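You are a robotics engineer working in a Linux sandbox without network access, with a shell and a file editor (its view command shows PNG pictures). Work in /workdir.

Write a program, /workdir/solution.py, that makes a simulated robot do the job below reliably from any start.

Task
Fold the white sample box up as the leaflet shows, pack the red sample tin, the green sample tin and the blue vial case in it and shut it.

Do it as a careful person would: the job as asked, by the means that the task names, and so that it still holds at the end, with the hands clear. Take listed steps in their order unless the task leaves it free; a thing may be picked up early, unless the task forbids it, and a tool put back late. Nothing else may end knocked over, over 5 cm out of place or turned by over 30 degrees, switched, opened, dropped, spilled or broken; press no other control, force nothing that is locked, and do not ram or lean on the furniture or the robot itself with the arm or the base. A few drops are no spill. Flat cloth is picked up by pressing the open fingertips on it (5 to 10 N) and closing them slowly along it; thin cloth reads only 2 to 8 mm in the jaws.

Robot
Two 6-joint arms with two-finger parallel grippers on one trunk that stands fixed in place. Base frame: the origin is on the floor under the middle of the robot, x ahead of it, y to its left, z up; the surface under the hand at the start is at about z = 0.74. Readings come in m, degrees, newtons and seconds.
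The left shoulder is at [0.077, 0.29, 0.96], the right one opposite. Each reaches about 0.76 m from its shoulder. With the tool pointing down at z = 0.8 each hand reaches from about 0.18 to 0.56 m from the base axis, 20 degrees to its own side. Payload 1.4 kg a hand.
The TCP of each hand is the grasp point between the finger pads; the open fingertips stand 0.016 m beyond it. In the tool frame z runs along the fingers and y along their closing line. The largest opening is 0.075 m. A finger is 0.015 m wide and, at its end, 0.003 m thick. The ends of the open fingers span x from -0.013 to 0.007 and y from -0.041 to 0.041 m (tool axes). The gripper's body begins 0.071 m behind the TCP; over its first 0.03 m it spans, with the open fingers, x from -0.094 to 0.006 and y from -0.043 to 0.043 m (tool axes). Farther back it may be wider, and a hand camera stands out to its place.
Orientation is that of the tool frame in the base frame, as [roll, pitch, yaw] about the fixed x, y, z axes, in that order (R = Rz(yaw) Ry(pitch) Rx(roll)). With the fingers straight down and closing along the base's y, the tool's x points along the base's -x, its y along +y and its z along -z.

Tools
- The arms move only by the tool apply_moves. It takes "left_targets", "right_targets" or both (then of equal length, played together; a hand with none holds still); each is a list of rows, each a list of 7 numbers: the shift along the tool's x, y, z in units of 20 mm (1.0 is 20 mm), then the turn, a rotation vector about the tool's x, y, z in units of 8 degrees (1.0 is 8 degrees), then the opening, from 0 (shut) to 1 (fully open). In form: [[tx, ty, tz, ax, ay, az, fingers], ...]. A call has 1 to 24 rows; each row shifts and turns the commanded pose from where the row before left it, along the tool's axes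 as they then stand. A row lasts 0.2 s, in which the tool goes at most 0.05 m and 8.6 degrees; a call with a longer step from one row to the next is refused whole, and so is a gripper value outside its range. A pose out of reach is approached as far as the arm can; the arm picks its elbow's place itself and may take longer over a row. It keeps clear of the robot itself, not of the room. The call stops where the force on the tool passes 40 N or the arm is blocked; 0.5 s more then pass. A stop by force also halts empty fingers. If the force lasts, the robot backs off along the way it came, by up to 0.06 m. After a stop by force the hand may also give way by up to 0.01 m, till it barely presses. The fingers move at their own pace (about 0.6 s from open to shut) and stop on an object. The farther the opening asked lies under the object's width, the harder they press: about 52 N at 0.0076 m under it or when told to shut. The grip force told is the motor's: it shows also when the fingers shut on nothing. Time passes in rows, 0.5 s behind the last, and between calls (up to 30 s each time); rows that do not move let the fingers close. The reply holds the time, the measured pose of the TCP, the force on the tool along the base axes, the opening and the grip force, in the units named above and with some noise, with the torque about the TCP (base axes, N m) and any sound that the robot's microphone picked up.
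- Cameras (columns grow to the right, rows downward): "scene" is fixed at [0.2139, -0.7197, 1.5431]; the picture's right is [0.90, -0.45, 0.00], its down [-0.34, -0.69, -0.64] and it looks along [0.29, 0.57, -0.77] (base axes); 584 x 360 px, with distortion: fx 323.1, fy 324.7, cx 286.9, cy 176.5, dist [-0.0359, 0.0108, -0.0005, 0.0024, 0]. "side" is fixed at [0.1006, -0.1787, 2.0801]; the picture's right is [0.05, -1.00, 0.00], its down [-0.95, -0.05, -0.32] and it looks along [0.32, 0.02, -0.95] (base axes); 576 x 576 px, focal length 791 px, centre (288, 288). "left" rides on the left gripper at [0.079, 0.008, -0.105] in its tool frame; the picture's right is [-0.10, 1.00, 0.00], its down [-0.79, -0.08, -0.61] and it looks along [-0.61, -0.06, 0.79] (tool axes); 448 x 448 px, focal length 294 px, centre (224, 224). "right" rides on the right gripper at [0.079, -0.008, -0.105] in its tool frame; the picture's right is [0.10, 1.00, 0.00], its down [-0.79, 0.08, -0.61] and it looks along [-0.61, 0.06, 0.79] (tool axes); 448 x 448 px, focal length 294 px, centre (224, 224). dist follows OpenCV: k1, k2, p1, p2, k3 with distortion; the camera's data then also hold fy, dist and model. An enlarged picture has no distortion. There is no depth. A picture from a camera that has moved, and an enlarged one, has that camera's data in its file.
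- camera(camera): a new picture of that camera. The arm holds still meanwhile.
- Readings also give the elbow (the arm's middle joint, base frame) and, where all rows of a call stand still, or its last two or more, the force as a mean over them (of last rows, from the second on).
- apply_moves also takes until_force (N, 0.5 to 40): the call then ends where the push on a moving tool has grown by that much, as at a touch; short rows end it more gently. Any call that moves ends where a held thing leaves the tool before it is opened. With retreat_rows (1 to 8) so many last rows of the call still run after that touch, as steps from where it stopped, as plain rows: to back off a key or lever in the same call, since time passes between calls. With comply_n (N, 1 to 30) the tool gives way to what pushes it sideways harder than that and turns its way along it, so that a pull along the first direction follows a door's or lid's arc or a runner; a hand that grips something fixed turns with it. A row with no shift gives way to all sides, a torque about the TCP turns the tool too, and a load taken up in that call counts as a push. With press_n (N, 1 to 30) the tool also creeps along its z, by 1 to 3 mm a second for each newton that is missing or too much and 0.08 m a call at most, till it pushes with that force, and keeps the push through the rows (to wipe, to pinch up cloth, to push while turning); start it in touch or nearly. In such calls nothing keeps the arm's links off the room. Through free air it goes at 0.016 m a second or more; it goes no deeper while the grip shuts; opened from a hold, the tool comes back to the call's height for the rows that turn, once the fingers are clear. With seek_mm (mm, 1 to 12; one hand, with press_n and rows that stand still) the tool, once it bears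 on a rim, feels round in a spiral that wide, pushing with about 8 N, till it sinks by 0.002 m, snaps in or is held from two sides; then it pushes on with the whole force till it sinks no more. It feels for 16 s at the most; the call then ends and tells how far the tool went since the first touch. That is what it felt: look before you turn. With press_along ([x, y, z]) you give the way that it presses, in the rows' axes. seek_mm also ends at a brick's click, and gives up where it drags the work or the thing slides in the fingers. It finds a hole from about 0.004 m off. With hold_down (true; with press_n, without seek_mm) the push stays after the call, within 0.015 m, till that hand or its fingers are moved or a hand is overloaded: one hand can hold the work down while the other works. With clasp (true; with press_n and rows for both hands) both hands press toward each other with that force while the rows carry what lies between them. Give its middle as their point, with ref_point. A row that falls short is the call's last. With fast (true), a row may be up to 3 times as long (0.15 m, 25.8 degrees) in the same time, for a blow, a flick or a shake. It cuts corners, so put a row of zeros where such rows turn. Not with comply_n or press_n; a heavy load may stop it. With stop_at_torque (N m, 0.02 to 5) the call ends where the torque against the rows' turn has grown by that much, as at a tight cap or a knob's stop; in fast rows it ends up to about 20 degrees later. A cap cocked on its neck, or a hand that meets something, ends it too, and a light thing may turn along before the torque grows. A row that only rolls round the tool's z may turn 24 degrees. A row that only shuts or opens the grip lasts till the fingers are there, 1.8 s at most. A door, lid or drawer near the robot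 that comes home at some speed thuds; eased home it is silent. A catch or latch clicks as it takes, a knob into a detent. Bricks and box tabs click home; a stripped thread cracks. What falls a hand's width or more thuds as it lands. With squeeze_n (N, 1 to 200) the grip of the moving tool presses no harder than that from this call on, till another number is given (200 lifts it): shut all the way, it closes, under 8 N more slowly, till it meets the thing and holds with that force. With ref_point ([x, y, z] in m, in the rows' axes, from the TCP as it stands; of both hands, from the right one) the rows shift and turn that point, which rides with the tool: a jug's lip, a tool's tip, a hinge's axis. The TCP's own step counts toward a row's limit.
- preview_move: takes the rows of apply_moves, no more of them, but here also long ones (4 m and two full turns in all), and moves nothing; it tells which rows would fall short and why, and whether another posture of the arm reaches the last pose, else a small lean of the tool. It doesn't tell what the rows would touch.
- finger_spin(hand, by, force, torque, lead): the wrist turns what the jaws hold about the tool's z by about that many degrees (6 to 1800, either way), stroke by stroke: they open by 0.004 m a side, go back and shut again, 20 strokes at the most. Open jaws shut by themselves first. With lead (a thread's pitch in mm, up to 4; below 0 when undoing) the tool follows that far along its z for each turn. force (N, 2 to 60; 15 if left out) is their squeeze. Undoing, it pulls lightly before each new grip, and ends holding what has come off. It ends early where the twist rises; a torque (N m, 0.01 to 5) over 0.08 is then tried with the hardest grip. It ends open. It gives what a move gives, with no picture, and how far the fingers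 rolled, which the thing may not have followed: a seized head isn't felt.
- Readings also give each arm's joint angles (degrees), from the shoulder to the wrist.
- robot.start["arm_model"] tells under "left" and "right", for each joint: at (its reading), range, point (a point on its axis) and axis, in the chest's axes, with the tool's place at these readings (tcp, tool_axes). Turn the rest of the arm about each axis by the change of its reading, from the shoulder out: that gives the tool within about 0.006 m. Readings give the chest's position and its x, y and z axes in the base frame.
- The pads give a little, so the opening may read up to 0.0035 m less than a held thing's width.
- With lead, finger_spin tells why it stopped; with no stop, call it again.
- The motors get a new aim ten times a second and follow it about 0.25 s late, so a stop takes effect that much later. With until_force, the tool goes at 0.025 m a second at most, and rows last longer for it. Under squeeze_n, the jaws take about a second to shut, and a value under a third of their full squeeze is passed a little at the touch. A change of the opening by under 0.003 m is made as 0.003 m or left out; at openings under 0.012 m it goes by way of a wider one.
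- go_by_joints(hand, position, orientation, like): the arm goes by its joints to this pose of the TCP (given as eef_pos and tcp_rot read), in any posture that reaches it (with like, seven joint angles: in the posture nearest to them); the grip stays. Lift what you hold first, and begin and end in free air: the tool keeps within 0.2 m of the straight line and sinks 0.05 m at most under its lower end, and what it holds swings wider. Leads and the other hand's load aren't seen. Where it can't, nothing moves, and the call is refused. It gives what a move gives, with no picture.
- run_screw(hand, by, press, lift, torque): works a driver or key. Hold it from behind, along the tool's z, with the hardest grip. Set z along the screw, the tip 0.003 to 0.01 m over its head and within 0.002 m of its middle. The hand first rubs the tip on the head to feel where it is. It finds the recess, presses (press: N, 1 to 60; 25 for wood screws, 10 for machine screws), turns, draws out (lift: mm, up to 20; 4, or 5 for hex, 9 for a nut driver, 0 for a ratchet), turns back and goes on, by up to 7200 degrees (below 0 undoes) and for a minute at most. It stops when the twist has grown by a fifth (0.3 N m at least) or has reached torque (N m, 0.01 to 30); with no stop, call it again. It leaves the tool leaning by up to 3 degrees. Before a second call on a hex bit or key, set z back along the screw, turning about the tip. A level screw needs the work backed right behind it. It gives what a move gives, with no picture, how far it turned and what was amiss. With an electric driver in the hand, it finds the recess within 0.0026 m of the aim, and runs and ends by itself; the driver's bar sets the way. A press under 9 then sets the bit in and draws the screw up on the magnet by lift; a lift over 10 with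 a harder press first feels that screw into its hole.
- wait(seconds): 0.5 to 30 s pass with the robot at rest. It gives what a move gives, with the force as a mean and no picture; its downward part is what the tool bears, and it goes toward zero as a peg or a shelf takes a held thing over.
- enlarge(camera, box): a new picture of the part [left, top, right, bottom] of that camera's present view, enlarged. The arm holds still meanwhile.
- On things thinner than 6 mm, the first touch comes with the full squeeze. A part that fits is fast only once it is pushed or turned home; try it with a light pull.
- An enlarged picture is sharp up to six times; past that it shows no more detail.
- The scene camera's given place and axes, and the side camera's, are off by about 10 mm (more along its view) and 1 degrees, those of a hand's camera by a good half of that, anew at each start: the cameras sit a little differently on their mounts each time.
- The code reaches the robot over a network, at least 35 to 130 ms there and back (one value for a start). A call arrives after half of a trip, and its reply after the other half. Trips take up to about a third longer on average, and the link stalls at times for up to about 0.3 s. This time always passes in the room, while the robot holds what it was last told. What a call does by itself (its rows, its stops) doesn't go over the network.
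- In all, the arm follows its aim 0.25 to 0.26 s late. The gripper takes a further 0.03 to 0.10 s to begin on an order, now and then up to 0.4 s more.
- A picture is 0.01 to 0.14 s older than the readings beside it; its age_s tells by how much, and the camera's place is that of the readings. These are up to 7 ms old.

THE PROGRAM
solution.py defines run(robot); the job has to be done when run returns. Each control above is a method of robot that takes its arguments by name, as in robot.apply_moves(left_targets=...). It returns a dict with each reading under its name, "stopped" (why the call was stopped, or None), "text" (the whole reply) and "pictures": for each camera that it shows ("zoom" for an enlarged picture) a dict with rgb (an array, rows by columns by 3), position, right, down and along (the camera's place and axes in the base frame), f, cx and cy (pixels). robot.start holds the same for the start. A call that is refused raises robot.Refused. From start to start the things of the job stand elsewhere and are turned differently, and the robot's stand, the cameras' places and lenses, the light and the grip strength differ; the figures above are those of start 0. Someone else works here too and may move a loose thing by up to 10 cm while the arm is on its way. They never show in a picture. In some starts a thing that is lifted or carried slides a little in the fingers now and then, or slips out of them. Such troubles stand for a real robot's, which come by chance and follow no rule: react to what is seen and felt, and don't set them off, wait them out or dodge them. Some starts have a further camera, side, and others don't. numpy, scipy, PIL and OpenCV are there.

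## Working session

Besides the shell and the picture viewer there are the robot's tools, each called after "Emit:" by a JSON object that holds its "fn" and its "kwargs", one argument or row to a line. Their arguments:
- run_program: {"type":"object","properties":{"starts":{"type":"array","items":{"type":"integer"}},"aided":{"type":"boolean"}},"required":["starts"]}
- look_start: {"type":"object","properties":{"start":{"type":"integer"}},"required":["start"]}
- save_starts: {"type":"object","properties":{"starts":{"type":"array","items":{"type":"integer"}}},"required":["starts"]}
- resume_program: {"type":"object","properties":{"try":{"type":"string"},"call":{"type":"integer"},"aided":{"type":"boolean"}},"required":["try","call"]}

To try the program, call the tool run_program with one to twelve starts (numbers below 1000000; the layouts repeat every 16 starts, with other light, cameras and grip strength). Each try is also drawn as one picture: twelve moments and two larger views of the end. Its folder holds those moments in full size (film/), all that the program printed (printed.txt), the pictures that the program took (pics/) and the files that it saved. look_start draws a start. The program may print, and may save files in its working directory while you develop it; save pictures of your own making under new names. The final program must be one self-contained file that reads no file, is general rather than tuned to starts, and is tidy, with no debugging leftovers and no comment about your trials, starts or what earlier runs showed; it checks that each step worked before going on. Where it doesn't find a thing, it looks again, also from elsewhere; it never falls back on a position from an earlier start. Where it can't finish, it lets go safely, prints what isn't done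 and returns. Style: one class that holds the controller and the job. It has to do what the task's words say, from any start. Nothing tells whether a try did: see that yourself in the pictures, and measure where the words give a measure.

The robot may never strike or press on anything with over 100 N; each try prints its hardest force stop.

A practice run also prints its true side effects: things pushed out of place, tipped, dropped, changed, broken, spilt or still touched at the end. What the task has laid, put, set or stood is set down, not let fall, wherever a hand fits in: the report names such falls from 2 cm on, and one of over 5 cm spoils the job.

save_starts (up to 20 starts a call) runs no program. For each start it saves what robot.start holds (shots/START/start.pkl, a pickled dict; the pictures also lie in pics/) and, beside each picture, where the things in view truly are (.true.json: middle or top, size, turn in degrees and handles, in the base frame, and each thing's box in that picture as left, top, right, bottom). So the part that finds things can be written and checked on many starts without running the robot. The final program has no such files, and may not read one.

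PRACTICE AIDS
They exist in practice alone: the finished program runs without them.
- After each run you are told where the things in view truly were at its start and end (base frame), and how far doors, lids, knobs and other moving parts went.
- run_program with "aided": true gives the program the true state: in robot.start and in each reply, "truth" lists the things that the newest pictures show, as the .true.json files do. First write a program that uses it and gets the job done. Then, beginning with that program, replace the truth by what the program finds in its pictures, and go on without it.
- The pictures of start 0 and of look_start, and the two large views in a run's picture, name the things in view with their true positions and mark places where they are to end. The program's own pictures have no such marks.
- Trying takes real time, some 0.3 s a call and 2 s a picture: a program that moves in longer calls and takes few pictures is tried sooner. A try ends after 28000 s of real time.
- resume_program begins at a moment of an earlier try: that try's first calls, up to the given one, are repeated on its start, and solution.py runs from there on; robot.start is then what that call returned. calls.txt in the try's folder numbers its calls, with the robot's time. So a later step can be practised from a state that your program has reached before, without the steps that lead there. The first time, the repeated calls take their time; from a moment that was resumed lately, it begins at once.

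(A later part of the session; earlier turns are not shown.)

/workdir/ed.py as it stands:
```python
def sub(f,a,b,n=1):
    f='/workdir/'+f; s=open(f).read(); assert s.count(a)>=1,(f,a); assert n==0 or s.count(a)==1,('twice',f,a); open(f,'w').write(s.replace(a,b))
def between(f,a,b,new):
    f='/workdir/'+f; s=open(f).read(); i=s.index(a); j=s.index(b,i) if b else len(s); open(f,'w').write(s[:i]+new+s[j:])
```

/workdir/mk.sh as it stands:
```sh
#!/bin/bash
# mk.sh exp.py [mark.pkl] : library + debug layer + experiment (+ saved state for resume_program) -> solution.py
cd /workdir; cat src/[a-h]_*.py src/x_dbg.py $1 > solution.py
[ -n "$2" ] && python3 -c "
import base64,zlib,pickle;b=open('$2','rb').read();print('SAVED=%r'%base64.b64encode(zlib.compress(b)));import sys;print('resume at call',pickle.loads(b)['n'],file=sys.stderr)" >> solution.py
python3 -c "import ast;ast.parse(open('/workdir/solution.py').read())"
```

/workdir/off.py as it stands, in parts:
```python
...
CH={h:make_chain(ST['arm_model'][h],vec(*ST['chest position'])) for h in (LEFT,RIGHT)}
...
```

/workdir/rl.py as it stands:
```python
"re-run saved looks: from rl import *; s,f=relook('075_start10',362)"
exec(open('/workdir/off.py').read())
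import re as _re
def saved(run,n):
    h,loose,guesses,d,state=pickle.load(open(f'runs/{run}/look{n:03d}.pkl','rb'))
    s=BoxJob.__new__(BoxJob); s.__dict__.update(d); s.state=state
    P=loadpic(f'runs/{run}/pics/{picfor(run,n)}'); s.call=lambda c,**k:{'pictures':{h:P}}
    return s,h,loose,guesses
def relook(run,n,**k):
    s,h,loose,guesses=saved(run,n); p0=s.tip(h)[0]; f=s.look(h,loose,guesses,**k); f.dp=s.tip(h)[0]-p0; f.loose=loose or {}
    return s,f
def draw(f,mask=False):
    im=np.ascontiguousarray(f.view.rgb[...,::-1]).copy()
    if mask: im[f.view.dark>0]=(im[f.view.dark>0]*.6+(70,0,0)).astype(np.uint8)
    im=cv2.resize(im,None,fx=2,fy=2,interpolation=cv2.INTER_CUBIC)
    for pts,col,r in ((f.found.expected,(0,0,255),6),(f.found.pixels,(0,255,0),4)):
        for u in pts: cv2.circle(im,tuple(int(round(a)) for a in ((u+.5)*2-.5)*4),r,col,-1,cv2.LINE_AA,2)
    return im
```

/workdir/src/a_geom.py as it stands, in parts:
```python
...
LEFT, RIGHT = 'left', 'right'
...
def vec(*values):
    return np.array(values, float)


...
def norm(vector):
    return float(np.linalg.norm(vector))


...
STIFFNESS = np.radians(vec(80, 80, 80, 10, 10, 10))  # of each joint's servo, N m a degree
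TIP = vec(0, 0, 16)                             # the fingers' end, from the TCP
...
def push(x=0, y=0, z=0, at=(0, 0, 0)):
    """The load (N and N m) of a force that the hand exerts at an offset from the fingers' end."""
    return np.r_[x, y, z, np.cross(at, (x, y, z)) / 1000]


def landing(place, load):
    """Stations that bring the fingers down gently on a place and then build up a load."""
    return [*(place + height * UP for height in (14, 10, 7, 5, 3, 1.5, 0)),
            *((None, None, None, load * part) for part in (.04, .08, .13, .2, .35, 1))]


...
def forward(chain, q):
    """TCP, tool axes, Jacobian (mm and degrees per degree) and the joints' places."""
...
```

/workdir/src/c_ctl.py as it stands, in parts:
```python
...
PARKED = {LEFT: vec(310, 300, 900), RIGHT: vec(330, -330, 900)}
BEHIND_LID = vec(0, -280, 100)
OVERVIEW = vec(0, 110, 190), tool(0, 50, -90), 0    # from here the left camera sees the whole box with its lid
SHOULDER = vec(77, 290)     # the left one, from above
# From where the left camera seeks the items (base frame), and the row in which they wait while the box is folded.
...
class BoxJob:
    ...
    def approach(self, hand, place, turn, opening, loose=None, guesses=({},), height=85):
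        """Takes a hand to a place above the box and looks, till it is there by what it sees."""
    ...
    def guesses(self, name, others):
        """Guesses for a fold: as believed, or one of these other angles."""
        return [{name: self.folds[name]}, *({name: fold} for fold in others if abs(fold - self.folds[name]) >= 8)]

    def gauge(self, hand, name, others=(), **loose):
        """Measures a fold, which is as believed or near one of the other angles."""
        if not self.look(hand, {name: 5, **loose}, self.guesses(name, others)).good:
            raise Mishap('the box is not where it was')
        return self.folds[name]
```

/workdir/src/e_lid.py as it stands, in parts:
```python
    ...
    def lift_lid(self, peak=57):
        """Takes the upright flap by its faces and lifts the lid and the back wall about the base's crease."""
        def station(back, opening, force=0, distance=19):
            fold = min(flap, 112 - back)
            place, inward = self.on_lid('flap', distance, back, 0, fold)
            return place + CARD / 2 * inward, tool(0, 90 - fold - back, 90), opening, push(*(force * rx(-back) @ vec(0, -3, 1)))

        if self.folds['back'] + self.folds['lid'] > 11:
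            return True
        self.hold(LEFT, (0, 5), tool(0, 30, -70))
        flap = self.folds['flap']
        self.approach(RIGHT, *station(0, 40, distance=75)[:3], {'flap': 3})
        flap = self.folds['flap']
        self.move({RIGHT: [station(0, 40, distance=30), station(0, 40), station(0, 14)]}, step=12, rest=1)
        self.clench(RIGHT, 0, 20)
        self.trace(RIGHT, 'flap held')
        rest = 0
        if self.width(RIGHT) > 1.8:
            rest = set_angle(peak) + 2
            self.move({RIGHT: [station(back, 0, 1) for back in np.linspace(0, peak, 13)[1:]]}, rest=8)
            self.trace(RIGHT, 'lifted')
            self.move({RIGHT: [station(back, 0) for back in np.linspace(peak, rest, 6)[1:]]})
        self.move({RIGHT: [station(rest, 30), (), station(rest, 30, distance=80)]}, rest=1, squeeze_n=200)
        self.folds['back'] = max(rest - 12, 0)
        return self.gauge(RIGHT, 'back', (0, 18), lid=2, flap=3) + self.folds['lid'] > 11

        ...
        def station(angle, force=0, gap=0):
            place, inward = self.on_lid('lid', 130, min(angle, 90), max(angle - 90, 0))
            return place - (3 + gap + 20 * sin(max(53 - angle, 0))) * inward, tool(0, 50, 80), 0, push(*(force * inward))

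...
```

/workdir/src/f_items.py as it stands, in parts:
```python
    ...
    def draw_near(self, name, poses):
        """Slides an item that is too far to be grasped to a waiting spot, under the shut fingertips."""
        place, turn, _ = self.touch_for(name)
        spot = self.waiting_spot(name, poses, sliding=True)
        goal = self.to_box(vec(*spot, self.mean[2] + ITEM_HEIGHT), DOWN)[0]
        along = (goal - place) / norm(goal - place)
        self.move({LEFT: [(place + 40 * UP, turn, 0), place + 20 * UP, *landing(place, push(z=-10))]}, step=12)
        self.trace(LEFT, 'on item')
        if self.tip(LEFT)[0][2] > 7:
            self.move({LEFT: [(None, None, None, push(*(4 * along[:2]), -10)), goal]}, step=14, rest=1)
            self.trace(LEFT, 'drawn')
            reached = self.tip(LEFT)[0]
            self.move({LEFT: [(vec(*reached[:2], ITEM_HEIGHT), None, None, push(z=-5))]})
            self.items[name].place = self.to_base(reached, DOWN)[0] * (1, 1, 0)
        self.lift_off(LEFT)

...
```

```bash
cd /workdir && python3 - <<'EOF'
from ed import *
sub('src/c_ctl.py', "abs(fold - self.folds[name]) >= 8)", "abs(fold - self.folds[name]) >= 3)")
sub('src/e_lid.py', """        self.approach(RIGHT, *station(0, 40, distance=75)[:3], {'flap': 3})
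        flap = self.folds['flap']
""", """        self.approach(RIGHT, *station(0, 40, distance=75)[:3], {'flap': 3, 'back': 3 if self.round else .1},
                      self.guesses('back', LIFTED if self.round else ()))
        if self.folds['back'] + self.folds['lid'] > 11:
            return True
        flap = self.folds['flap']
""")
sub('src/e_lid.py', """        self.folds['back'] = max(rest - 12, 0)
        return self.gauge(RIGHT, 'back', (0, 18), lid=2, flap=3)""", """        self.folds['back'] = max(rest - 14, 0)
        return self.gauge(RIGHT, 'back', LIFTED, lid=2, flap=3)""")
sub('src/c_ctl.py', """BEHIND_LID = vec(0, -280, 100)
""", """BEHIND_LID = vec(0, -280, 100)
LIFTED = 0, 9, 13, 17, 21, 25   # the folds at which the back wall may stay once the lid has been lifted
""")
sub('src/f_items.py', "*landing(place, push(z=-10))]}, step=12)", "*landing(place, push(z=-8))]}, step=12)")
sub('src/f_items.py', "push(*(4 * along[:2]), -10)), goal]}", "push(*(3 * along[:2]), -8)), goal]}")
sub('src/f_items.py', "None, None, push(z=-5))]})\n            self.items", "None, None, push(z=-4))]})\n            self.items")
EOF
cat > t1.py <<'EOF'
from rl import *
q=vec(20.966,73.16,46.722,21.216,87.463,73.434); c=CH[LEFT]; tcp,turn,J,_=forward(c,q)
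f=vec(0,0,-8); strain=(np.degrees(J[:3]).T@f/1000+J[3:].T@(np.cross(turn@TIP,f)/1000))/STIFFNESS; print(norm(J[:3]@strain))
EOF
python3 t1.py; grep -n "102\|fingertips\|body" runs/079_start102/printed.txt | head -5; grep -n "MISHAP" -B3 runs/079_start102/dbg.txt | cut -c1-200 | head -30; grep -h "MISHAP" runs/079_start1*/dbg.txt | cut -c1-150 | grep -v "not where\|blocked"
```

```text
87.35327140109266
1:  10 find the blank MISHAP the camera does not make out its fingertips
3:  61 raise the far side MISHAP a move was cut short (left hand out of reach, approached as far as the arm can: row 16 (row 16: the arm would meet the robot's body; short by 0
1-== 2 t=2 find the blank  | d [ 353. -139.  -0.5  24. ] t0
2-7 look r ok 164 - 0 dp [-14.3 -16.7  -1.1] dr [ 0.2  2.2 -0.5] 
3:== 10 t=14 MISHAP the camera does not make out its fingertips  | d [ 7.6 4.7 -0.4 0.1] t0
--
51-56 look r ok 170 - 7 dp [-0.7  0.1  0.5] dr [-0.  -0.2 -1. ] fs=24(39, 0)
52-60 look l ok 218 - 0 dp [ 0.2 -0.5  1.3] dr [-0.  -0.2 -0.1] 
53-   MSG 61 left hand out of reach, approached as far as the arm can: row 16 (row 16: the arm would meet the robot's body; short by 0.024 m and 4.0 degrees)
54:== 61 t=118 MISHAP a move was cut short (left hand out of reach, approached as far as the arm can: row 16 (row 16: the arm would meet the robot's body; short by 0.024 m and 4.0 degrees)) fs=23 | d 
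--
90-== 117 t=223 break the crease of the near side fbe=-44 ffe=-44 | d [4.4 1. 0.4 0.7] t0
91-119 look r ok 146 - 0 dp [ 1.4 -2.6 -0.5] dr [-0.4 -0.1 -0.1] ns=0(39, 0)
92-   MSG 121 stopped in row 3 (right hand): the force on the tool passed its limit at 40 N (the readings are from after the stop); the commanded pose is now the measured one
93:== 121 t=232 MISHAP a move was cut short (stopped in row 3 (right hand): the force on the tool passed its limit at 40 N (the readings are from after the stop); the commanded pose is now the measure
== 10 t=14 MISHAP the camera does not make out its fingertips  | d [-2.1 -0. -0.5 1. ] t0
== 53 t=97 MISHAP a move was cut short (stopped in row 5 (right hand): the force on the tool passed its limit at 40 N (the readings are from after the
== 63 t=112 MISHAP a move was cut short (stopped in row 12 (right hand): the force on the tool passed its limit at 40 N (the readings are from after t
== 10 t=14 MISHAP the camera does not make out its fingertips  | d [ 7.6 4.7 -0.4 0.1] t0
== 61 t=118 MISHAP a move was cut short (left hand out of reach, approached as far as the arm can: row 16 (row 16: the arm would meet the robot's body
== 121 t=232 MISHAP a move was cut short (stopped in row 3 (right hand): the force on the tool passed its limit at 40 N (the readings are from after t
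== 165 t=333 MISHAP a move was cut short (stopped in row 2 (right hand): the force on the tool passed its limit at 40 N (the readings are from after t
== 116 t=237 MISHAP a move was cut short (stopped in row 5 (right hand): the force on the tool passed its limit at 40 N (the readings are from after t
== 208 t=426 MISHAP a move was cut short (stopped in row 3 (left hand): the force on the tool passed its limit at 40 N (the readings are from after th
== 81 t=159 MISHAP a move was cut short (stopped in row 4 (right hand): the force on the tool passed its limit at 40 N (the readings are from after th
== 100 t=199 MISHAP a move was cut short (stopped in row 1 (right hand): the force on the tool passed its limit at 40 N (the readings are from after t
== 39 t=75 MISHAP a move was cut short (stopped in row 8 (right hand): the force on the tool passed its limit at 40 N (the readings are from after the
== 184 t=361 MISHAP a move was cut short (stopped in row 3 (right hand): the force on the tool passed its limit at 40 N (the readings are from after t
== 75 t=150 MISHAP a move was cut short (stopped in row 4 (right hand): the force on the tool passed its limit at 40 N (the readings are from after th
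== 365 t=775 MISHAP a move was cut short (stopped in row 12 (left hand): the held thing left the tool; the commanded pose is now the measured one) fw=
== 138 t=280 MISHAP a move was cut short (stopped in row 3 (right hand): the force on the tool passed its limit at 40 N (the readings are from after t
```

```bash
cd /workdir && python3 - <<'EOF'
from ed import *
sub('src/f_items.py', "*landing(place, push(z=-8))]}, step=12)", "*landing(place, push(z=-force))]}, step=12)")
sub('src/f_items.py', "push(*(3 * along[:2]), -8)), goal]}", "push(*(.4 * force * along[:2]), -force)), goal]}")
sub('src/f_items.py', """        along = (goal - place) / norm(goal - place)
""", """        along = (goal - place) / norm(goal - place)
        force = 10 * min(510 / norm(self.items[name].place[:2] - SHOULDER), 1) ** 2     # the farther out, the softer the arm
""")
EOF
grep MARK runs/079_start103/dbg.txt | tail -2; cat exp/all.py; ./mk.sh exp/all.py runs/079_start103/mark_$(grep MARK runs/079_start103/dbg.txt | tail -1 | cut -d' ' -f2).pkl
```

```text
MARK 29 call 324 t=682
MARK 30 call 346 t=732


def run(robot):
    Dbg.make(robot).go()resume at call 346
```

```bash
cd /workdir && ./mk.sh exp/all.py
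```

```text
(no output)
```

Emit:
{"fn": "run_program", "kwargs": {
  "starts": [113,114,115,116,119,124,120,117],
  "aided": true
}}

```text
start 113: the program ran to its end; ended at 819 s after 384 calls; force stops 0; side effects: none; picture: runs/084_start113/film.png
truly, at the start (base frame, m): white sample box middle [0.413, -0.06, 0.741], turned -168.0 degrees; red sample tin middle [0.609, 0.261, 0.75], turned -163.0 degrees; white sample box inside top [0.413, -0.062, 0.743], turned -168.0 degrees; green sample tin middle [0.442, 0.226, 0.75], turned -116.0 degrees; blue vial case middle [0.313, 0.186, 0.75], turned -86.0 degrees; white sample box right side middle [0.304, -0.084, 0.741], turned to 0.0 degrees (shut 90.0, open 0.0); white sample box right back ear middle [0.327, -0.187, 0.741], turned to 0.0 degrees (shut 90.0, open 0.0); white sample box right front ear middle [0.281, 0.021, 0.741], turned to -0.0 degrees (shut 90.0, open 0.0); white sample box back wall middle [0.435, -0.164, 0.741], turned to -0.0 degrees (shut 90.0, open 0.0); white sample box front wall middle [0.39, 0.044, 0.741], turned to -0.0 degrees (shut 90.0, open 0.0); white sample box wall top middle [0.384, 0.071, 0.741], turned to -0.0 degrees (shut 90.0, open 0.0); white sample box inner wall middle [0.378, 0.098, 0.741], turned to 0.0 degrees (shut 90.0, open 0.0); white sample box left side middle [0.521, -0.036, 0.741], turned to 0.0 degrees (shut 90.0, open 0.0); white sample box right lid wing middle [0.359, -0.287, 0.741], turned to 0.0 degrees (shut 90.0, open 0.0); white sample box lid middle [0.457, -0.263, 0.741], turned to 0.0 degrees (shut 90.0, open 0.0); white sample box left back ear middle [0.544, -0.139, 0.741], turned to 0.0 degrees (shut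 90.0, open 0.0)
truly, at the end (base frame, m): white sample box middle [0.405, -0.003, 0.741], turned -180.0 degrees; red sample tin middle [0.373, 0.031, 0.753], turned 106.0 degrees; white sample box inside top [0.405, -0.004, 0.743], turned -180.0 degrees; green sample tin middle [0.377, -0.026, 0.753], turned 166.0 degrees; blue vial case middle [0.439, 0.012, 0.753], turned -89.0 degrees; white sample box wall top middle [0.405, 0.076, 0.791], turned to 88.6 degrees (shut 90.0, open 0.0); white sample box lid flap middle [0.405, 0.068, 0.771], turned to 87.1 degrees (shut 90.0, open 0.0); white sample box front wall middle [0.405, 0.079, 0.766], turned to 89.4 degrees (shut 90.0, open 0.0); white sample box inner wall middle [0.405, 0.072, 0.767], turned to 90.6 degrees (shut 90.0, open 0.0); white sample box right front ear middle [0.348, 0.075, 0.766], turned to 89.6 degrees (shut 90.0, open 0.0); white sample box left front ear middle [0.462, 0.076, 0.766], turned to 89.6 degrees (shut 90.0, open 0.0); white sample box lid middle [0.406, -0.01, 0.791], turned to 92.4 degrees (shut 90.0, open 0.0); white sample box right lid wing middle [0.325, -0.007, 0.772], turned to 94.3 degrees (shut 90.0, open 0.0); white sample box left lid wing middle [0.485, -0.006, 0.772], turned to 96.5 degrees (shut 90.0, open 0.0); white sample box right side middle [0.319, -0.003, 0.766], turned to 90.7 degrees (shut 90.0, open 0.0); white sample box left side middle [0.492, -0.002, 0.766], turned to 89.7 degrees (shut 90.0, open 0.0)
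truly, parts that move: white sample box right side turns from 90 (shut) to 0 (open) degrees: 0 at the start, 0 to 159.3 on the way, 90.7 at the end; white sample box right back ear turns from 90 (shut) to 0 (open) degrees: 0 at the start, -73.2 to 159.9 on the way, 89.8 at the end; white sample box right front ear turns from 90 (shut) to 0 (open) degrees: -0 at the start, -73.2 to 154 on the way, 89.6 at the end; white sample box back wall turns from 90 (shut) to 0 (open) degrees: -0 at the start, -1.2 to 90.6 on the way, 87.4 at the end; white sample box front wall turns from 90 (shut) to 0 (open) degrees: -0 at the start, -0.6 to 90.7 on the way, 89.4 at the end; white sample box wall top turns from 90 (shut) to 0 (open) degrees: -0 at the start, -0.9 to 89.6 on the way, 88.6 at the end; white sample box inner wall turns from 90 (shut) to 0 (open) degrees: 0 at the start, 0 to 139.1 on the way, 90.6 at the end; white sample box left side turns from 90 (shut) to 0 (open) degrees: 0 at the start, -0.3 to 158.3 on the way, 89.7 at the end
DONE t=810 back=87 fw=96 flap=87 lid=92 nw=94 | d [16.7 -3.6 -5.3 0.7] t0

start 114: the program ran to its end; ended at 937 s after 435 calls; force stops 1, the hardest at 40 N; side effects: none; picture: runs/084_start114/film.png
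truly, at the start (base frame, m): white sample box middle [0.46, -0.203, 0.741], turned -164.0 degrees; red sample tin middle [0.646, 0.112, 0.75], turned 94.0 degrees; white sample box inside top [0.461, -0.204, 0.743], turned -164.0 degrees; green sample tin middle [0.484, 0.089, 0.75], turned -5.0 degrees; blue vial case middle [0.637, -0.03, 0.75], turned 124.0 degrees; white sample box right front ear middle [0.324, -0.13, 0.741], turned to -0.0 degrees (shut 90.0, open 0.0); white sample box right side middle [0.353, -0.233, 0.741], turned to 0.0 degrees (shut 90.0, open 0.0); white sample box inner wall middle [0.416, -0.047, 0.741], turned to 0.0 degrees (shut 90.0, open 0.0); white sample box wall top middle [0.423, -0.074, 0.741], turned to -0.0 degrees (shut 90.0, open 0.0); white sample box front wall middle [0.431, -0.1, 0.741], turned to -0.0 degrees (shut 90.0, open 0.0); white sample box right back ear middle [0.382, -0.335, 0.741], turned to 0.0 degrees (shut 90.0, open 0.0); white sample box left front ear middle [0.537, -0.069, 0.741], turned to -0.0 degrees (shut 90.0, open 0.0); white sample box back wall middle [0.489, -0.305, 0.741], turned to -0.0 degrees (shut 90.0, open 0.0); white sample box left side middle [0.567, -0.172, 0.741], turned to 0.0 degrees (shut 90.0, open 0.0); white sample box right lid wing middle [0.421, -0.433, 0.741], turned to 0.0 degrees (shut 90.0, open 0.0); white sample box lid middle [0.517, -0.402, 0.741], turned to 0.0 degrees (shut 90.0, open 0.0)
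truly, at the end (base frame, m): white sample box middle [0.405, -0.026, 0.741], turned 177.0 degrees; red sample tin middle [0.375, 0.005, 0.753], turned -8.0 degrees; white sample box inside top [0.405, -0.028, 0.743], turned 177.0 degrees; green sample tin middle [0.377, -0.05, 0.753], turned -87.0 degrees; blue vial case middle [0.438, -0.019, 0.753], turned 86.0 degrees; white sample box wall top middle [0.408, 0.052, 0.791], turned to 87.6 degrees (shut 90.0, open 0.0); white sample box lid flap middle [0.408, 0.044, 0.773], turned to 87.8 degrees (shut 90.0, open 0.0); white sample box front wall middle [0.409, 0.055, 0.766], turned to 89.4 degrees (shut 90.0, open 0.0); white sample box inner wall middle [0.408, 0.048, 0.767], turned to 91.6 degrees (shut 90.0, open 0.0); white sample box left front ear middle [0.466, 0.049, 0.766], turned to 89.6 degrees (shut 90.0, open 0.0); white sample box lid middle [0.405, -0.034, 0.792], turned to 91.7 degrees (shut 90.0, open 0.0); white sample box left lid wing middle [0.484, -0.034, 0.773], turned to 97.7 degrees (shut 90.0, open 0.0); white sample box right lid wing middle [0.325, -0.027, 0.773], turned to 96.2 degrees (shut 90.0, open 0.0); white sample box left side middle [0.492, -0.03, 0.766], turned to 89.3 degrees (shut 90.0, open 0.0); white sample box right side middle [0.319, -0.023, 0.766], turned to 90.2 degrees (shut 90.0, open 0.0); white sample box back wall middle [0.401, -0.109, 0.766], turned to 87.4 degrees (shut 90.0, open 0.0)
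truly, parts that move: white sample box right front ear turns from 90 (shut) to 0 (open) degrees: -0 at the start, -75.6 to 154 on the way, 89.6 at the end; white sample box right side turns from 90 (shut) to 0 (open) degrees: 0 at the start, 0 to 160 on the way, 90.2 at the end; white sample box inner wall turns from 90 (shut) to 0 (open) degrees: 0 at the start, 0 to 136.1 on the way, 91.6 at the end; white sample box wall top turns from 90 (shut) to 0 (open) degrees: -0 at the start, -0.8 to 88.7 on the way, 87.6 at the end; white sample box front wall turns from 90 (shut) to 0 (open) degrees: -0 at the start, -0.9 to 90.7 on the way, 89.4 at the end; white sample box right back ear turns from 90 (shut) to 0 (open) degrees: 0 at the start, -75.5 to 160.2 on the way, 89.6 at the end; white sample box left front ear turns from 90 (shut) to 0 (open) degrees: -0 at the start, -77.2 to 147.2 on the way, 89.6 at the end; white sample box back wall turns from 90 (shut) to 0 (open) degrees: -0 at the start, -1.9 to 90.5 on the way, 87.4 at the end
  35 slide the blank to the left MISHAP a move was cut short (stopped in row 6 (right hand): the force on the tool passed its limit at 40 N (the readings are from after the stop); the
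  41 again: slide the blank to the left
  298 again: fold the far wing
DONE t=928 fw=98 flap=88 inner=92 lid=92 nw=96 top=88 | d [ -5. -13.7 -2.9 -2.5] t0

start 115: the program ran to its end; ended at 897 s after 433 calls; force stops 0; side effects: none; picture: runs/084_start115/film.png
truly, at the start (base frame, m): white sample box middle [0.458, -0.235, 0.741], turned 169.0 degrees; red sample tin middle [0.377, 0.067, 0.75], turned 139.0 degrees; white sample box inside top [0.458, -0.237, 0.743], turned 169.0 degrees; green sample tin middle [0.39, 0.223, 0.75], turned 59.0 degrees; blue vial case middle [0.557, 0.104, 0.75], turned 110.0 degrees; white sample box right side middle [0.349, -0.214, 0.741], turned to 0.0 degrees (shut 90.0, open 0.0); white sample box right back ear middle [0.33, -0.318, 0.741], turned to 0.0 degrees (shut 90.0, open 0.0); white sample box right front ear middle [0.37, -0.109, 0.741], turned to -0.0 degrees (shut 90.0, open 0.0); white sample box back wall middle [0.438, -0.34, 0.741], turned to -0.0 degrees (shut 90.0, open 0.0); white sample box front wall middle [0.478, -0.131, 0.741], turned to -0.0 degrees (shut 90.0, open 0.0); white sample box wall top middle [0.484, -0.103, 0.741], turned to -0.0 degrees (shut 90.0, open 0.0); white sample box inner wall middle [0.489, -0.077, 0.741], turned to 0.0 degrees (shut 90.0, open 0.0); white sample box right lid wing middle [0.32, -0.423, 0.741], turned to 0.0 degrees (shut 90.0, open 0.0); white sample box left side middle [0.568, -0.256, 0.741], turned to 0.0 degrees (shut 90.0, open 0.0); white sample box lid middle [0.419, -0.439, 0.741], turned to 0.0 degrees (shut 90.0, open 0.0); white sample box left back ear middle [0.548, -0.36, 0.741], turned to 0.0 degrees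 (shut 90.0, open 0.0)
truly, at the end (base frame, m): white sample box middle [0.388, -0.007, 0.741], turned -179.0 degrees; red sample tin middle [0.356, 0.023, 0.753], turned 45.0 degrees; white sample box inside top [0.388, -0.009, 0.743], turned -179.0 degrees; green sample tin middle [0.355, -0.036, 0.753], turned -22.0 degrees; blue vial case middle [0.421, 0.005, 0.753], turned 89.0 degrees; white sample box wall top middle [0.387, 0.072, 0.791], turned to 89.6 degrees (shut 90.0, open 0.0); white sample box lid flap middle [0.387, 0.063, 0.772], turned to 87.5 degrees (shut 90.0, open 0.0); white sample box front wall middle [0.387, 0.075, 0.766], turned to 89.4 degrees (shut 90.0, open 0.0); white sample box inner wall middle [0.387, 0.068, 0.766], turned to 89.5 degrees (shut 90.0, open 0.0); white sample box left front ear middle [0.444, 0.072, 0.766], turned to 89.6 degrees (shut 90.0, open 0.0); white sample box right front ear middle [0.33, 0.071, 0.766], turned to 89.6 degrees (shut 90.0, open 0.0); white sample box lid middle [0.388, -0.014, 0.791], turned to 92.0 degrees (shut 90.0, open 0.0); white sample box left lid wing middle [0.467, -0.01, 0.773], turned to 98.0 degrees (shut 90.0, open 0.0); white sample box right lid wing middle [0.308, -0.012, 0.772], turned to 94.4 degrees (shut 90.0, open 0.0); white sample box right side middle [0.302, -0.008, 0.766], turned to 90.3 degrees (shut 90.0, open 0.0); white sample box left side middle [0.474, -0.006, 0.766], turned to 90.1 degrees (shut 90.0, open 0.0)
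truly, parts that move: white sample box right side turns from 90 (shut) to 0 (open) degrees: 0 at the start, 0 to 159.3 on the way, 90.3 at the end; white sample box right back ear turns from 90 (shut) to 0 (open) degrees: 0 at the start, -73.1 to 163.7 on the way, 89.5 at the end; white sample box right front ear turns from 90 (shut) to 0 (open) degrees: -0 at the start, -73.2 to 154.4 on the way, 89.6 at the end; white sample box back wall turns from 90 (shut) to 0 (open) degrees: -0 at the start, -1.2 to 90.5 on the way, 87.4 at the end; white sample box front wall turns from 90 (shut) to 0 (open) degrees: -0 at the start, -0.6 to 90.7 on the way, 89.4 at the end; white sample box wall top turns from 90 (shut) to 0 (open) degrees: -0 at the start, -0.8 to 90.9 on the way, 89.6 at the end; white sample box inner wall turns from 90 (shut) to 0 (open) degrees: 0 at the start, -0.1 to 138.5 on the way, 89.5 at the end; white sample box right lid wing turns from 90 (shut) to 0 (open) degrees: 0 at the start, 0 to 162.8 on the way, 94.4 at the end
  201 again: fold in the near back ear
  353 pack the green sample tin MISHAP a move was cut short (stopped in row 4 (left hand): the held thing left the tool; the commanded pose is now the measured one)
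  369 again: pack the green sample tin
DONE t=888 back=87 fw=98 flap=88 lid=92 nw=94 | d [-1.9 7.8 -2.4 1.9] t0

start 116: the program ran to its end; ended at 1005 s after 485 calls; force stops 3, the hardest at 40 N; side effects: none; picture: runs/084_start116/film.png
truly, at the start (base frame, m): white sample box middle [0.446, -0.243, 0.741], turned -157.0 degrees; red sample tin middle [0.398, 0.11, 0.75], turned -48.0 degrees; white sample box inside top [0.446, -0.244, 0.743], turned -157.0 degrees; green sample tin middle [0.448, 0.02, 0.75], turned 75.0 degrees; blue vial case middle [0.649, 0.095, 0.75], turned 64.0 degrees; white sample box right side middle [0.343, -0.286, 0.741], turned to 0.0 degrees (shut 90.0, open 0.0); white sample box right front ear middle [0.301, -0.187, 0.741], turned to -0.0 degrees (shut 90.0, open 0.0); white sample box front wall middle [0.404, -0.145, 0.741], turned to -0.0 degrees (shut 90.0, open 0.0); white sample box right back ear middle [0.385, -0.383, 0.741], turned to 0.0 degrees (shut 90.0, open 0.0); white sample box wall top middle [0.393, -0.119, 0.741], turned to -0.0 degrees (shut 90.0, open 0.0); white sample box inner wall middle [0.382, -0.094, 0.741], turned to 0.0 degrees (shut 90.0, open 0.0); white sample box back wall middle [0.487, -0.34, 0.741], turned to -0.0 degrees (shut 90.0, open 0.0); white sample box left side middle [0.548, -0.199, 0.741], turned to 0.0 degrees (shut 90.0, open 0.0); white sample box left front ear middle [0.506, -0.1, 0.741], turned to -0.0 degrees (shut 90.0, open 0.0); white sample box right lid wing middle [0.435, -0.476, 0.741], turned to 0.0 degrees (shut 90.0, open 0.0); white sample box left back ear middle [0.589, -0.296, 0.741], turned to 0.0 degrees (shut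 90.0, open 0.0)
truly, at the end (base frame, m): white sample box middle [0.394, -0.017, 0.741], turned 179.0 degrees; red sample tin middle [0.362, 0.016, 0.753], turned -134.0 degrees; white sample box inside top [0.394, -0.019, 0.743], turned 179.0 degrees; green sample tin middle [0.362, -0.042, 0.753], turned 0.0 degrees; blue vial case middle [0.426, -0.006, 0.753], turned -91.0 degrees; white sample box wall top middle [0.395, 0.061, 0.791], turned to 87.4 degrees (shut 90.0, open 0.0); white sample box lid flap middle [0.395, 0.053, 0.772], turned to 87.5 degrees (shut 90.0, open 0.0); white sample box front wall middle [0.396, 0.065, 0.766], turned to 89.4 degrees (shut 90.0, open 0.0); white sample box inner wall middle [0.395, 0.058, 0.767], turned to 91.8 degrees (shut 90.0, open 0.0); white sample box left front ear middle [0.453, 0.06, 0.766], turned to 89.6 degrees (shut 90.0, open 0.0); white sample box right front ear middle [0.338, 0.063, 0.766], turned to 89.6 degrees (shut 90.0, open 0.0); white sample box lid middle [0.393, -0.024, 0.791], turned to 92.1 degrees (shut 90.0, open 0.0); white sample box left lid wing middle [0.473, -0.023, 0.772], turned to 97.1 degrees (shut 90.0, open 0.0); white sample box right lid wing middle [0.313, -0.019, 0.772], turned to 95.1 degrees (shut 90.0, open 0.0); white sample box left side middle [0.48, -0.019, 0.766], turned to 90.1 degrees (shut 90.0, open 0.0); white sample box right side middle [0.307, -0.015, 0.766], turned to 90.2 degrees (shut 90.0, open 0.0)
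truly, parts that move: white sample box right side turns from 90 (shut) to 0 (open) degrees: 0 at the start, 0 to 158.9 on the way, 90.2 at the end; white sample box right front ear turns from 90 (shut) to 0 (open) degrees: -0 at the start, -71.8 to 153.1 on the way, 89.6 at the end; white sample box front wall turns from 90 (shut) to 0 (open) degrees: -0 at the start, -0.6 to 90.7 on the way, 89.4 at the end; white sample box right back ear turns from 90 (shut) to 0 (open) degrees: 0 at the start, -71.8 to 160.5 on the way, 89.6 at the end; white sample box wall top turns from 90 (shut) to 0 (open) degrees: -0 at the start, -0.8 to 88.5 on the way, 87.4 at the end; white sample box inner wall turns from 90 (shut) to 0 (open) degrees: 0 at the start, -0.1 to 137.1 on the way, 91.8 at the end; white sample box back wall turns from 90 (shut) to 0 (open) degrees: -0 at the start, -1.3 to 90.6 on the way, 87.4 at the end; white sample box left side turns from 90 (shut) to 0 (open) degrees: 0 at the start, 0 to 160.4 on the way, 90.1 at the end
  56 raise the near side MISHAP a move was cut short (right hand out of reach, approached as far as the arm can: row 16 (row 16: the arm would meet the robot's body; short by 
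  62 again: raise the near side
  73 raise the near side MISHAP a move was cut short (stopped in row 6 (right hand): the force on the tool passed its limit at 40 N (the readings are from after the stop); the
  79 again: raise the near side
  83 raise the near side MISHAP a move was cut short (stopped in row 3 (right hand): the force on the tool passed its limit at 40 N (the readings are from after the stop); the
  89 again: raise the near side
  134 break the crease of the near wing MISHAP a move was cut short (stopped in row 2 (right hand): the force on the tool passed its limit at 40 N (the readings are from after the stop); the
  140 again: break the crease of the near wing
DONE t=996 back=87 fw=97 flap=88 inner=92 lid=92 nw=95 top=87 | d [ 0.2 -4.5 -1.8 0.3] t0

start 119: the program ran to its end; ended at 844 s after 390 calls; force stops 0; side effects: none; picture: runs/084_start119/film.png
truly, at the start (base frame, m): white sample box middle [0.459, -0.033, 0.741], turned -174.0 degrees; red sample tin middle [0.415, 0.246, 0.75], turned 111.0 degrees; white sample box inside top [0.459, -0.035, 0.743], turned -174.0 degrees; green sample tin middle [0.63, 0.142, 0.75], turned 32.0 degrees; blue vial case middle [0.657, 0.014, 0.75], turned -66.0 degrees; white sample box right side middle [0.348, -0.044, 0.741], turned to 0.0 degrees (shut 90.0, open 0.0); white sample box right back ear middle [0.359, -0.149, 0.741], turned to 0.0 degrees (shut 90.0, open 0.0); white sample box inner wall middle [0.443, 0.128, 0.741], turned to 0.0 degrees (shut 90.0, open 0.0); white sample box right front ear middle [0.338, 0.063, 0.741], turned to -0.0 degrees (shut 90.0, open 0.0); white sample box back wall middle [0.47, -0.139, 0.741], turned to -0.0 degrees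 (shut 90.0, open 0.0); white sample box wall top middle [0.446, 0.1, 0.741], turned to -0.0 degrees (shut 90.0, open 0.0); white sample box right lid wing middle [0.379, -0.253, 0.741], turned to 0.0 degrees (shut 90.0, open 0.0); white sample box front wall middle [0.449, 0.073, 0.741], turned to -0.0 degrees (shut 90.0, open 0.0); white sample box lid middle [0.48, -0.239, 0.741], turned to 0.0 degrees (shut 90.0, open 0.0); white sample box left side middle [0.57, -0.022, 0.741], turned to 0.0 degrees (shut 90.0, open 0.0); white sample box left back ear middle [0.58, -0.127, 0.741], turned to 0.0 degrees (shut 90.0, open 0.0)
truly, at the end (base frame, m): white sample box middle [0.413, -0.005, 0.741], turned 180.0 degrees; red sample tin middle [0.386, 0.026, 0.753], turned 20.0 degrees; green sample tin middle [0.384, -0.03, 0.753], turned -47.0 degrees; blue vial case middle [0.447, 0.005, 0.753], turned -91.0 degrees; white sample box wall top middle [0.414, 0.073, 0.791], turned to 88.5 degrees (shut 90.0, open 0.0); white sample box lid flap middle [0.414, 0.065, 0.772], turned to 87.5 degrees (shut 90.0, open 0.0); white sample box front wall middle [0.414, 0.077, 0.766], turned to 89.4 degrees (shut 90.0, open 0.0); white sample box inner wall middle [0.414, 0.07, 0.767], turned to 90.6 degrees (shut 90.0, open 0.0); white sample box left front ear middle [0.471, 0.073, 0.766], turned to 89.6 degrees (shut 90.0, open 0.0); white sample box lid middle [0.413, -0.012, 0.791], turned to 92.1 degrees (shut 90.0, open 0.0); white sample box left lid wing middle [0.493, -0.009, 0.772], turned to 97.6 degrees (shut 90.0, open 0.0); white sample box right lid wing middle [0.333, -0.008, 0.772], turned to 95.5 degrees (shut 90.0, open 0.0); white sample box left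 side middle [0.5, -0.006, 0.766], turned to 90.3 degrees (shut 90.0, open 0.0); white sample box right side middle [0.327, -0.005, 0.766], turned to 90.7 degrees (shut 90.0, open 0.0); white sample box back wall middle [0.413, -0.088, 0.766], turned to 87.4 degrees (shut 90.0, open 0.0); white sample box left back ear middle [0.472, -0.084, 0.766], turned to 89.4 degrees (shut 90.0, open 0.0)
truly, parts that move: white sample box right side turns from 90 (shut) to 0 (open) degrees: 0 at the start, 0 to 159.6 on the way, 90.7 at the end; white sample box right back ear turns from 90 (shut) to 0 (open) degrees: 0 at the start, -73.9 to 158.7 on the way, 89.6 at the end; white sample box inner wall turns from 90 (shut) to 0 (open) degrees: 0 at the start, 0 to 138.3 on the way, 90.6 at the end; white sample box right front ear turns from 90 (shut) to 0 (open) degrees: -0 at the start, -74 to 153.5 on the way, 89.6 at the end; white sample box back wall turns from 90 (shut) to 0 (open) degrees: -0 at the start, -1.2 to 90.5 on the way, 87.4 at the end; white sample box wall top turns from 90 (shut) to 0 (open) degrees: -0 at the start, -0.9 to 90.1 on the way, 88.5 at the end; white sample box right lid wing turns from 90 (shut) to 0 (open) degrees: 0 at the start, 0 to 164.6 on the way, 95.5 at the end; white sample box front wall turns from 90 (shut) to 0 (open) degrees: -0 at the start, -1.1 to 90.7 on the way, 89.4 at the end
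DONE t=835 back=87 fw=98 flap=88 lid=92 nw=96 | d [ 2.8 10.8 -2.7 1.8] t0

start 124: the program ran to its end; ended at 1106 s after 531 calls; force stops 0; side effects: none; picture: runs/084_start124/film.png
truly, at the start (base frame, m): white sample box middle [0.407, -0.133, 0.741], turned 153.0 degrees; red sample tin middle [0.34, 0.133, 0.75], turned -117.0 degrees; white sample box inside top [0.407, -0.134, 0.743], turned 153.0 degrees; green sample tin middle [0.512, 0.163, 0.75], turned -84.0 degrees; blue vial case middle [0.514, 0.268, 0.75], turned -65.0 degrees; white sample box right side middle [0.308, -0.083, 0.741], turned to 0.0 degrees (shut 90.0, open 0.0); white sample box right back ear middle [0.261, -0.178, 0.741], turned to 0.0 degrees (shut 90.0, open 0.0); white sample box right front ear middle [0.356, 0.013, 0.741], turned to -0.0 degrees (shut 90.0, open 0.0); white sample box back wall middle [0.36, -0.228, 0.741], turned to -0.0 degrees (shut 90.0, open 0.0); white sample box front wall middle [0.455, -0.038, 0.741], turned to -0.0 degrees (shut 90.0, open 0.0); white sample box inner wall middle [0.48, 0.012, 0.741], turned to 0.0 degrees (shut 90.0, open 0.0); white sample box right lid wing middle [0.223, -0.276, 0.741], turned to 0.0 degrees (shut 90.0, open 0.0); white sample box wall top middle [0.467, -0.013, 0.741], turned to -0.0 degrees (shut 90.0, open 0.0); white sample box lid middle [0.315, -0.318, 0.741], turned to 0.0 degrees (shut 90.0, open 0.0); white sample box left side middle [0.507, -0.183, 0.741], turned to 0.0 degrees (shut 90.0, open 0.0); white sample box left back ear middle [0.46, -0.277, 0.741], turned to 0.0 degrees (shut 90.0, open 0.0)
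truly, at the end (base frame, m): white sample box middle [0.381, -0.011, 0.741], turned -180.0 degrees; red sample tin middle [0.349, 0.021, 0.753], turned 147.0 degrees; green sample tin middle [0.347, -0.038, 0.753], turned 178.0 degrees; blue vial case middle [0.41, 0.002, 0.753], turned -90.0 degrees; white sample box wall top middle [0.38, 0.068, 0.791], turned to 88.6 degrees (shut 90.0, open 0.0); white sample box lid flap middle [0.38, 0.059, 0.771], turned to 87.0 degrees (shut 90.0, open 0.0); white sample box front wall middle [0.38, 0.071, 0.766], turned to 89.4 degrees (shut 90.0, open 0.0); white sample box inner wall middle [0.38, 0.064, 0.767], turned to 90.7 degrees (shut 90.0, open 0.0); white sample box left front ear middle [0.438, 0.068, 0.766], turned to 89.6 degrees (shut 90.0, open 0.0); white sample box lid middle [0.381, -0.018, 0.791], turned to 92.3 degrees (shut 90.0, open 0.0); white sample box left lid wing middle [0.46, -0.015, 0.772], turned to 97.0 degrees (shut 90.0, open 0.0); white sample box right lid wing middle [0.3, -0.015, 0.772], turned to 95.8 degrees (shut 90.0, open 0.0); white sample box right side middle [0.294, -0.011, 0.766], turned to 90.1 degrees (shut 90.0, open 0.0); white sample box left side middle [0.467, -0.011, 0.766], turned to 90.1 degrees (shut 90.0, open 0.0); white sample box back wall middle [0.381, -0.094, 0.766], turned to 87.4 degrees (shut 90.0, open 0.0); white sample box right back ear middle [0.322, -0.09, 0.766], turned to 89.5 degrees (shut 90.0, open 0.0)
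truly, parts that move: white sample box right side turns from 90 (shut) to 0 (open) degrees: 0 at the start, 0 to 159.8 on the way, 90.1 at the end; white sample box right back ear turns from 90 (shut) to 0 (open) degrees: 0 at the start, -74.6 to 161.3 on the way, 89.5 at the end; white sample box right front ear turns from 90 (shut) to 0 (open) degrees: -0 at the start, -74.6 to 154.2 on the way, 89.6 at the end; white sample box back wall turns from 90 (shut) to 0 (open) degrees: -0 at the start, -1.7 to 90.5 on the way, 87.4 at the end; white sample box front wall turns from 90 (shut) to 0 (open) degrees: -0 at the start, -0.6 to 90.7 on the way, 89.4 at the end; white sample box inner wall turns from 90 (shut) to 0 (open) degrees: 0 at the start, 0 to 138 on the way, 90.7 at the end; white sample box right lid wing turns from 90 (shut) to 0 (open) degrees: 0 at the start, 0 to 165.4 on the way, 95.8 at the end; white sample box wall top turns from 90 (shut) to 0 (open) degrees: -0 at the start, -0.7 to 88.9 on the way, 88.6 at the end
  139 again: break the crease of the far wing
  172 again: break the crease of the far wing
  205 again: break the crease of the far wing
  238 again: break the crease of the far wing
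  471 pack the blue vial case MISHAP a move was cut short (stopped in row 7 (left hand): the held thing left the tool; the commanded pose is now the measured one)
  487 again: pack the blue vial case
DONE t=1097 back=87 fw=97 flap=87 lid=92 nw=96 | d [-3.8 -2.9 -1.7 -0.2] t0

start 120: the program ran to its end; ended at 836 s after 394 calls; force stops 0; side effects: none; picture: runs/084_start120/film.png
truly, at the start (base frame, m): white sample box middle [0.507, -0.041, 0.741], turned -151.0 degrees; red sample tin middle [0.384, 0.182, 0.75], turned 111.0 degrees; white sample box inside top [0.508, -0.043, 0.743], turned -151.0 degrees; green sample tin middle [0.413, 0.282, 0.75], turned 154.0 degrees; blue vial case middle [0.551, 0.266, 0.75], turned -39.0 degrees; white sample box right front ear middle [0.358, -0.002, 0.741], turned to -0.0 degrees (shut 90.0, open 0.0); white sample box right side middle [0.41, -0.096, 0.741], turned to 0.0 degrees (shut 90.0, open 0.0); white sample box inner wall middle [0.428, 0.099, 0.741], turned to 0.0 degrees (shut 90.0, open 0.0); white sample box wall top middle [0.441, 0.076, 0.741], turned to -0.0 degrees (shut 90.0, open 0.0); white sample box front wall middle [0.455, 0.051, 0.741], turned to -0.0 degrees (shut 90.0, open 0.0); white sample box right back ear middle [0.462, -0.188, 0.741], turned to 0.0 degrees (shut 90.0, open 0.0); white sample box left front ear middle [0.551, 0.107, 0.741], turned to -0.0 degrees (shut 90.0, open 0.0); white sample box back wall middle [0.559, -0.134, 0.741], turned to -0.0 degrees (shut 90.0, open 0.0); white sample box right lid wing middle [0.522, -0.274, 0.741], turned to 0.0 degrees (shut 90.0, open 0.0); white sample box left side middle [0.604, 0.013,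 0.741], turned to 0.0 degrees (shut 90.0, open 0.0); white sample box lid middle [0.608, -0.222, 0.741], turned to 0.0 degrees (shut 90.0, open 0.0)
truly, at the end (base frame, m): white sample box middle [0.403, 0.001, 0.741], turned -178.0 degrees; red sample tin middle [0.369, 0.032, 0.753], turned 22.0 degrees; white sample box inside top [0.403, -0.001, 0.743], turned -178.0 degrees; green sample tin middle [0.374, -0.028, 0.753], turned 75.0 degrees; blue vial case middle [0.437, 0.014, 0.753], turned -88.0 degrees; white sample box wall top middle [0.401, 0.079, 0.791], turned to 89.1 degrees (shut 90.0, open 0.0); white sample box lid flap middle [0.401, 0.071, 0.771], turned to 87.4 degrees (shut 90.0, open 0.0); white sample box front wall middle [0.4, 0.082, 0.766], turned to 89.4 degrees (shut 90.0, open 0.0); white sample box inner wall middle [0.401, 0.075, 0.766], turned to 90.1 degrees (shut 90.0, open 0.0); white sample box left front ear middle [0.458, 0.081, 0.766], turned to 89.6 degrees (shut 90.0, open 0.0); white sample box right front ear middle [0.343, 0.077, 0.766], turned to 89.6 degrees (shut 90.0, open 0.0); white sample box lid middle [0.403, -0.007, 0.791], turned to 92.2 degrees (shut 90.0, open 0.0); white sample box left lid wing middle [0.482, -0.001, 0.772], turned to 97.7 degrees (shut 90.0, open 0.0); white sample box right lid wing middle [0.323, -0.006, 0.772], turned to 94.5 degrees (shut 90.0, open 0.0); white sample box left side middle [0.489, 0.003, 0.766], turned to 90.0 degrees (shut 90.0, open 0.0); white sample box right side middle [0.316, -0.002, 0.766], turned to 89.9 degrees (shut 90.0, open 0.0)
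truly, parts that move: white sample box right front ear turns from 90 (shut) to 0 (open) degrees: -0 at the start, -74.7 to 153.4 on the way, 89.6 at the end; white sample box right side turns from 90 (shut) to 0 (open) degrees: 0 at the start, 0 to 159.8 on the way, 89.9 at the end; white sample box inner wall turns from 90 (shut) to 0 (open) degrees: 0 at the start, 0 to 137.3 on the way, 90.1 at the end; white sample box wall top turns from 90 (shut) to 0 (open) degrees: -0 at the start, -1 to 90.4 on the way, 89.1 at the end; white sample box front wall turns from 90 (shut) to 0 (open) degrees: -0 at the start, -0.6 to 90.7 on the way, 89.4 at the end; white sample box right back ear turns from 90 (shut) to 0 (open) degrees: 0 at the start, -74.6 to 159.4 on the way, 89.5 at the end; white sample box left front ear turns from 90 (shut) to 0 (open) degrees: -0 at the start, -75.8 to 153.2 on the way, 89.6 at the end; white sample box back wall turns from 90 (shut) to 0 (open) degrees: -0 at the start, -1.2 to 90.5 on the way, 87.4 at the end
DONE t=827 back=87 fw=98 flap=87 lid=92 nw=94 | d [-7.5 13. -3.  2.3] t0

start 117: the program ran to its end; ended at 756 s after 360 calls; force stops 0; side effects: none; picture: runs/084_start117/film.png
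truly, at the start (base frame, m): white sample box middle [0.492, -0.259, 0.741], turned -179.0 degrees; red sample tin middle [0.477, -0.009, 0.75], turned 140.0 degrees; white sample box inside top [0.493, -0.261, 0.743], turned -179.0 degrees; green sample tin middle [0.501, 0.12, 0.75], turned 150.0 degrees; blue vial case middle [0.597, 0.014, 0.75], turned -170.0 degrees; white sample box right front ear middle [0.38, -0.153, 0.741], turned to -0.0 degrees (shut 90.0, open 0.0); white sample box right side middle [0.381, -0.261, 0.741], turned to 0.0 degrees (shut 90.0, open 0.0); white sample box front wall middle [0.491, -0.153, 0.741], turned to -0.0 degrees (shut 90.0, open 0.0); white sample box wall top middle [0.491, -0.125, 0.741], turned to -0.0 degrees (shut 90.0, open 0.0); white sample box right back ear middle [0.383, -0.366, 0.741], turned to 0.0 degrees (shut 90.0, open 0.0); white sample box inner wall middle [0.491, -0.098, 0.741], turned to 0.0 degrees (shut 90.0, open 0.0); white sample box back wall middle [0.494, -0.366, 0.741], turned to -0.0 degrees (shut 90.0, open 0.0); white sample box left front ear middle [0.602, -0.151, 0.741], turned to -0.0 degrees (shut 90.0, open 0.0); white sample box left side middle [0.604, -0.258, 0.741], turned to 0.0 degrees (shut 90.0, open 0.0); white sample box right lid wing middle [0.394, -0.471, 0.741], turned to 0.0 degrees (shut 90.0, open 0.0); white sample box lid middle [0.495, -0.467, 0.741], turned to 0.0 degrees (shut 90.0, open 0.0)
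truly, at the end (base frame, m): white sample box middle [0.407, -0.091, 0.742], turned 179.0 degrees; red sample tin middle [0.381, 0.247, 0.75], turned 80.0 degrees; white sample box inside top [0.407, -0.093, 0.743], turned 179.0 degrees; green sample tin middle [0.308, 0.248, 0.75], turned 135.0 degrees; blue vial case middle [0.597, 0.014, 0.75], turned -170.0 degrees; white sample box right lid wing middle [0.306, -0.301, 0.749], turned to 22.7 degrees (shut 90.0, open 0.0); white sample box lid middle [0.405, -0.298, 0.741], turned to 0.0 degrees (shut 90.0, open 0.0); white sample box lid flap middle [0.404, -0.395, 0.742], turned to 0.6 degrees (shut 90.0, open 0.0); white sample box right back ear middle [0.297, -0.196, 0.75], turned to 0.2 degrees (shut 90.0, open 0.0); white sample box back wall middle [0.406, -0.197, 0.742], turned to -0.0 degrees (shut 90.0, open 0.0); white sample box left lid wing middle [0.506, -0.303, 0.742], turned to 0.2 degrees (shut 90.0, open 0.0); white sample box left back ear middle [0.511, -0.192, 0.765], turned to -38.5 degrees (shut 90.0, open 0.0); white sample box right side middle [0.298, -0.09, 0.75], turned to 20.6 degrees (shut 90.0, open 0.0); white sample box inner wall middle [0.409, 0.07, 0.742], turned to -0.0 degrees (shut 90.0, open 0.0); white sample box left side middle [0.495, -0.092, 0.766], turned to 88.0 degrees (shut 90.0, open 0.0); white sample box wall top middle [0.408, 0.043, 0.742], turned to 0.1 degrees (shut 90.0, open 0.0)
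truly, parts that move: white sample box right front ear turns from 90 (shut) to 0 (open) degrees: -0 at the start, -0 to 0.5 on the way, 0.5 at the end; white sample box right side turns from 90 (shut) to 0 (open) degrees: 0 at the start, 0 to 46.9 on the way, 20.6 at the end; white sample box front wall turns from 90 (shut) to 0 (open) degrees: -0 at the start, -0 to 0.6 on the way, 0.4 at the end; white sample box wall top turns from 90 (shut) to 0 (open) degrees: -0 at the start, -0 to 0.4 on the way, 0.1 at the end; white sample box right back ear turns from 90 (shut) to 0 (open) degrees: 0 at the start, 0 to 0.4 on the way, 0.2 at the end; white sample box inner wall turns from 90 (shut) to 0 (open) degrees: 0 at the start, 0 to 0.1 on the way, -0 at the end; white sample box back wall turns from 90 (shut) to 0 (open) degrees: -0 at the start, -0.2 to 0.2 on the way, -0 at the end; white sample box left front ear turns from 90 (shut) to 0 (open) degrees: -0 at the start, -74.9 to 0.4 on the way, -38.8 at the end
  144 again: break the crease of the near wing
  188 again: break the crease of the far wing
  221 again: break the crease of the far wing
  254 again: break the crease of the far wing
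  287 again: break the crease of the far wing
  320 again: break the crease of the far wing
FAILED 353 13 could not break the crease of the far wing: its check failed fbe=-38 fs=88 ns=21 nw=23 | d [-0.3 3.3 0.1 -0. ] t0
```

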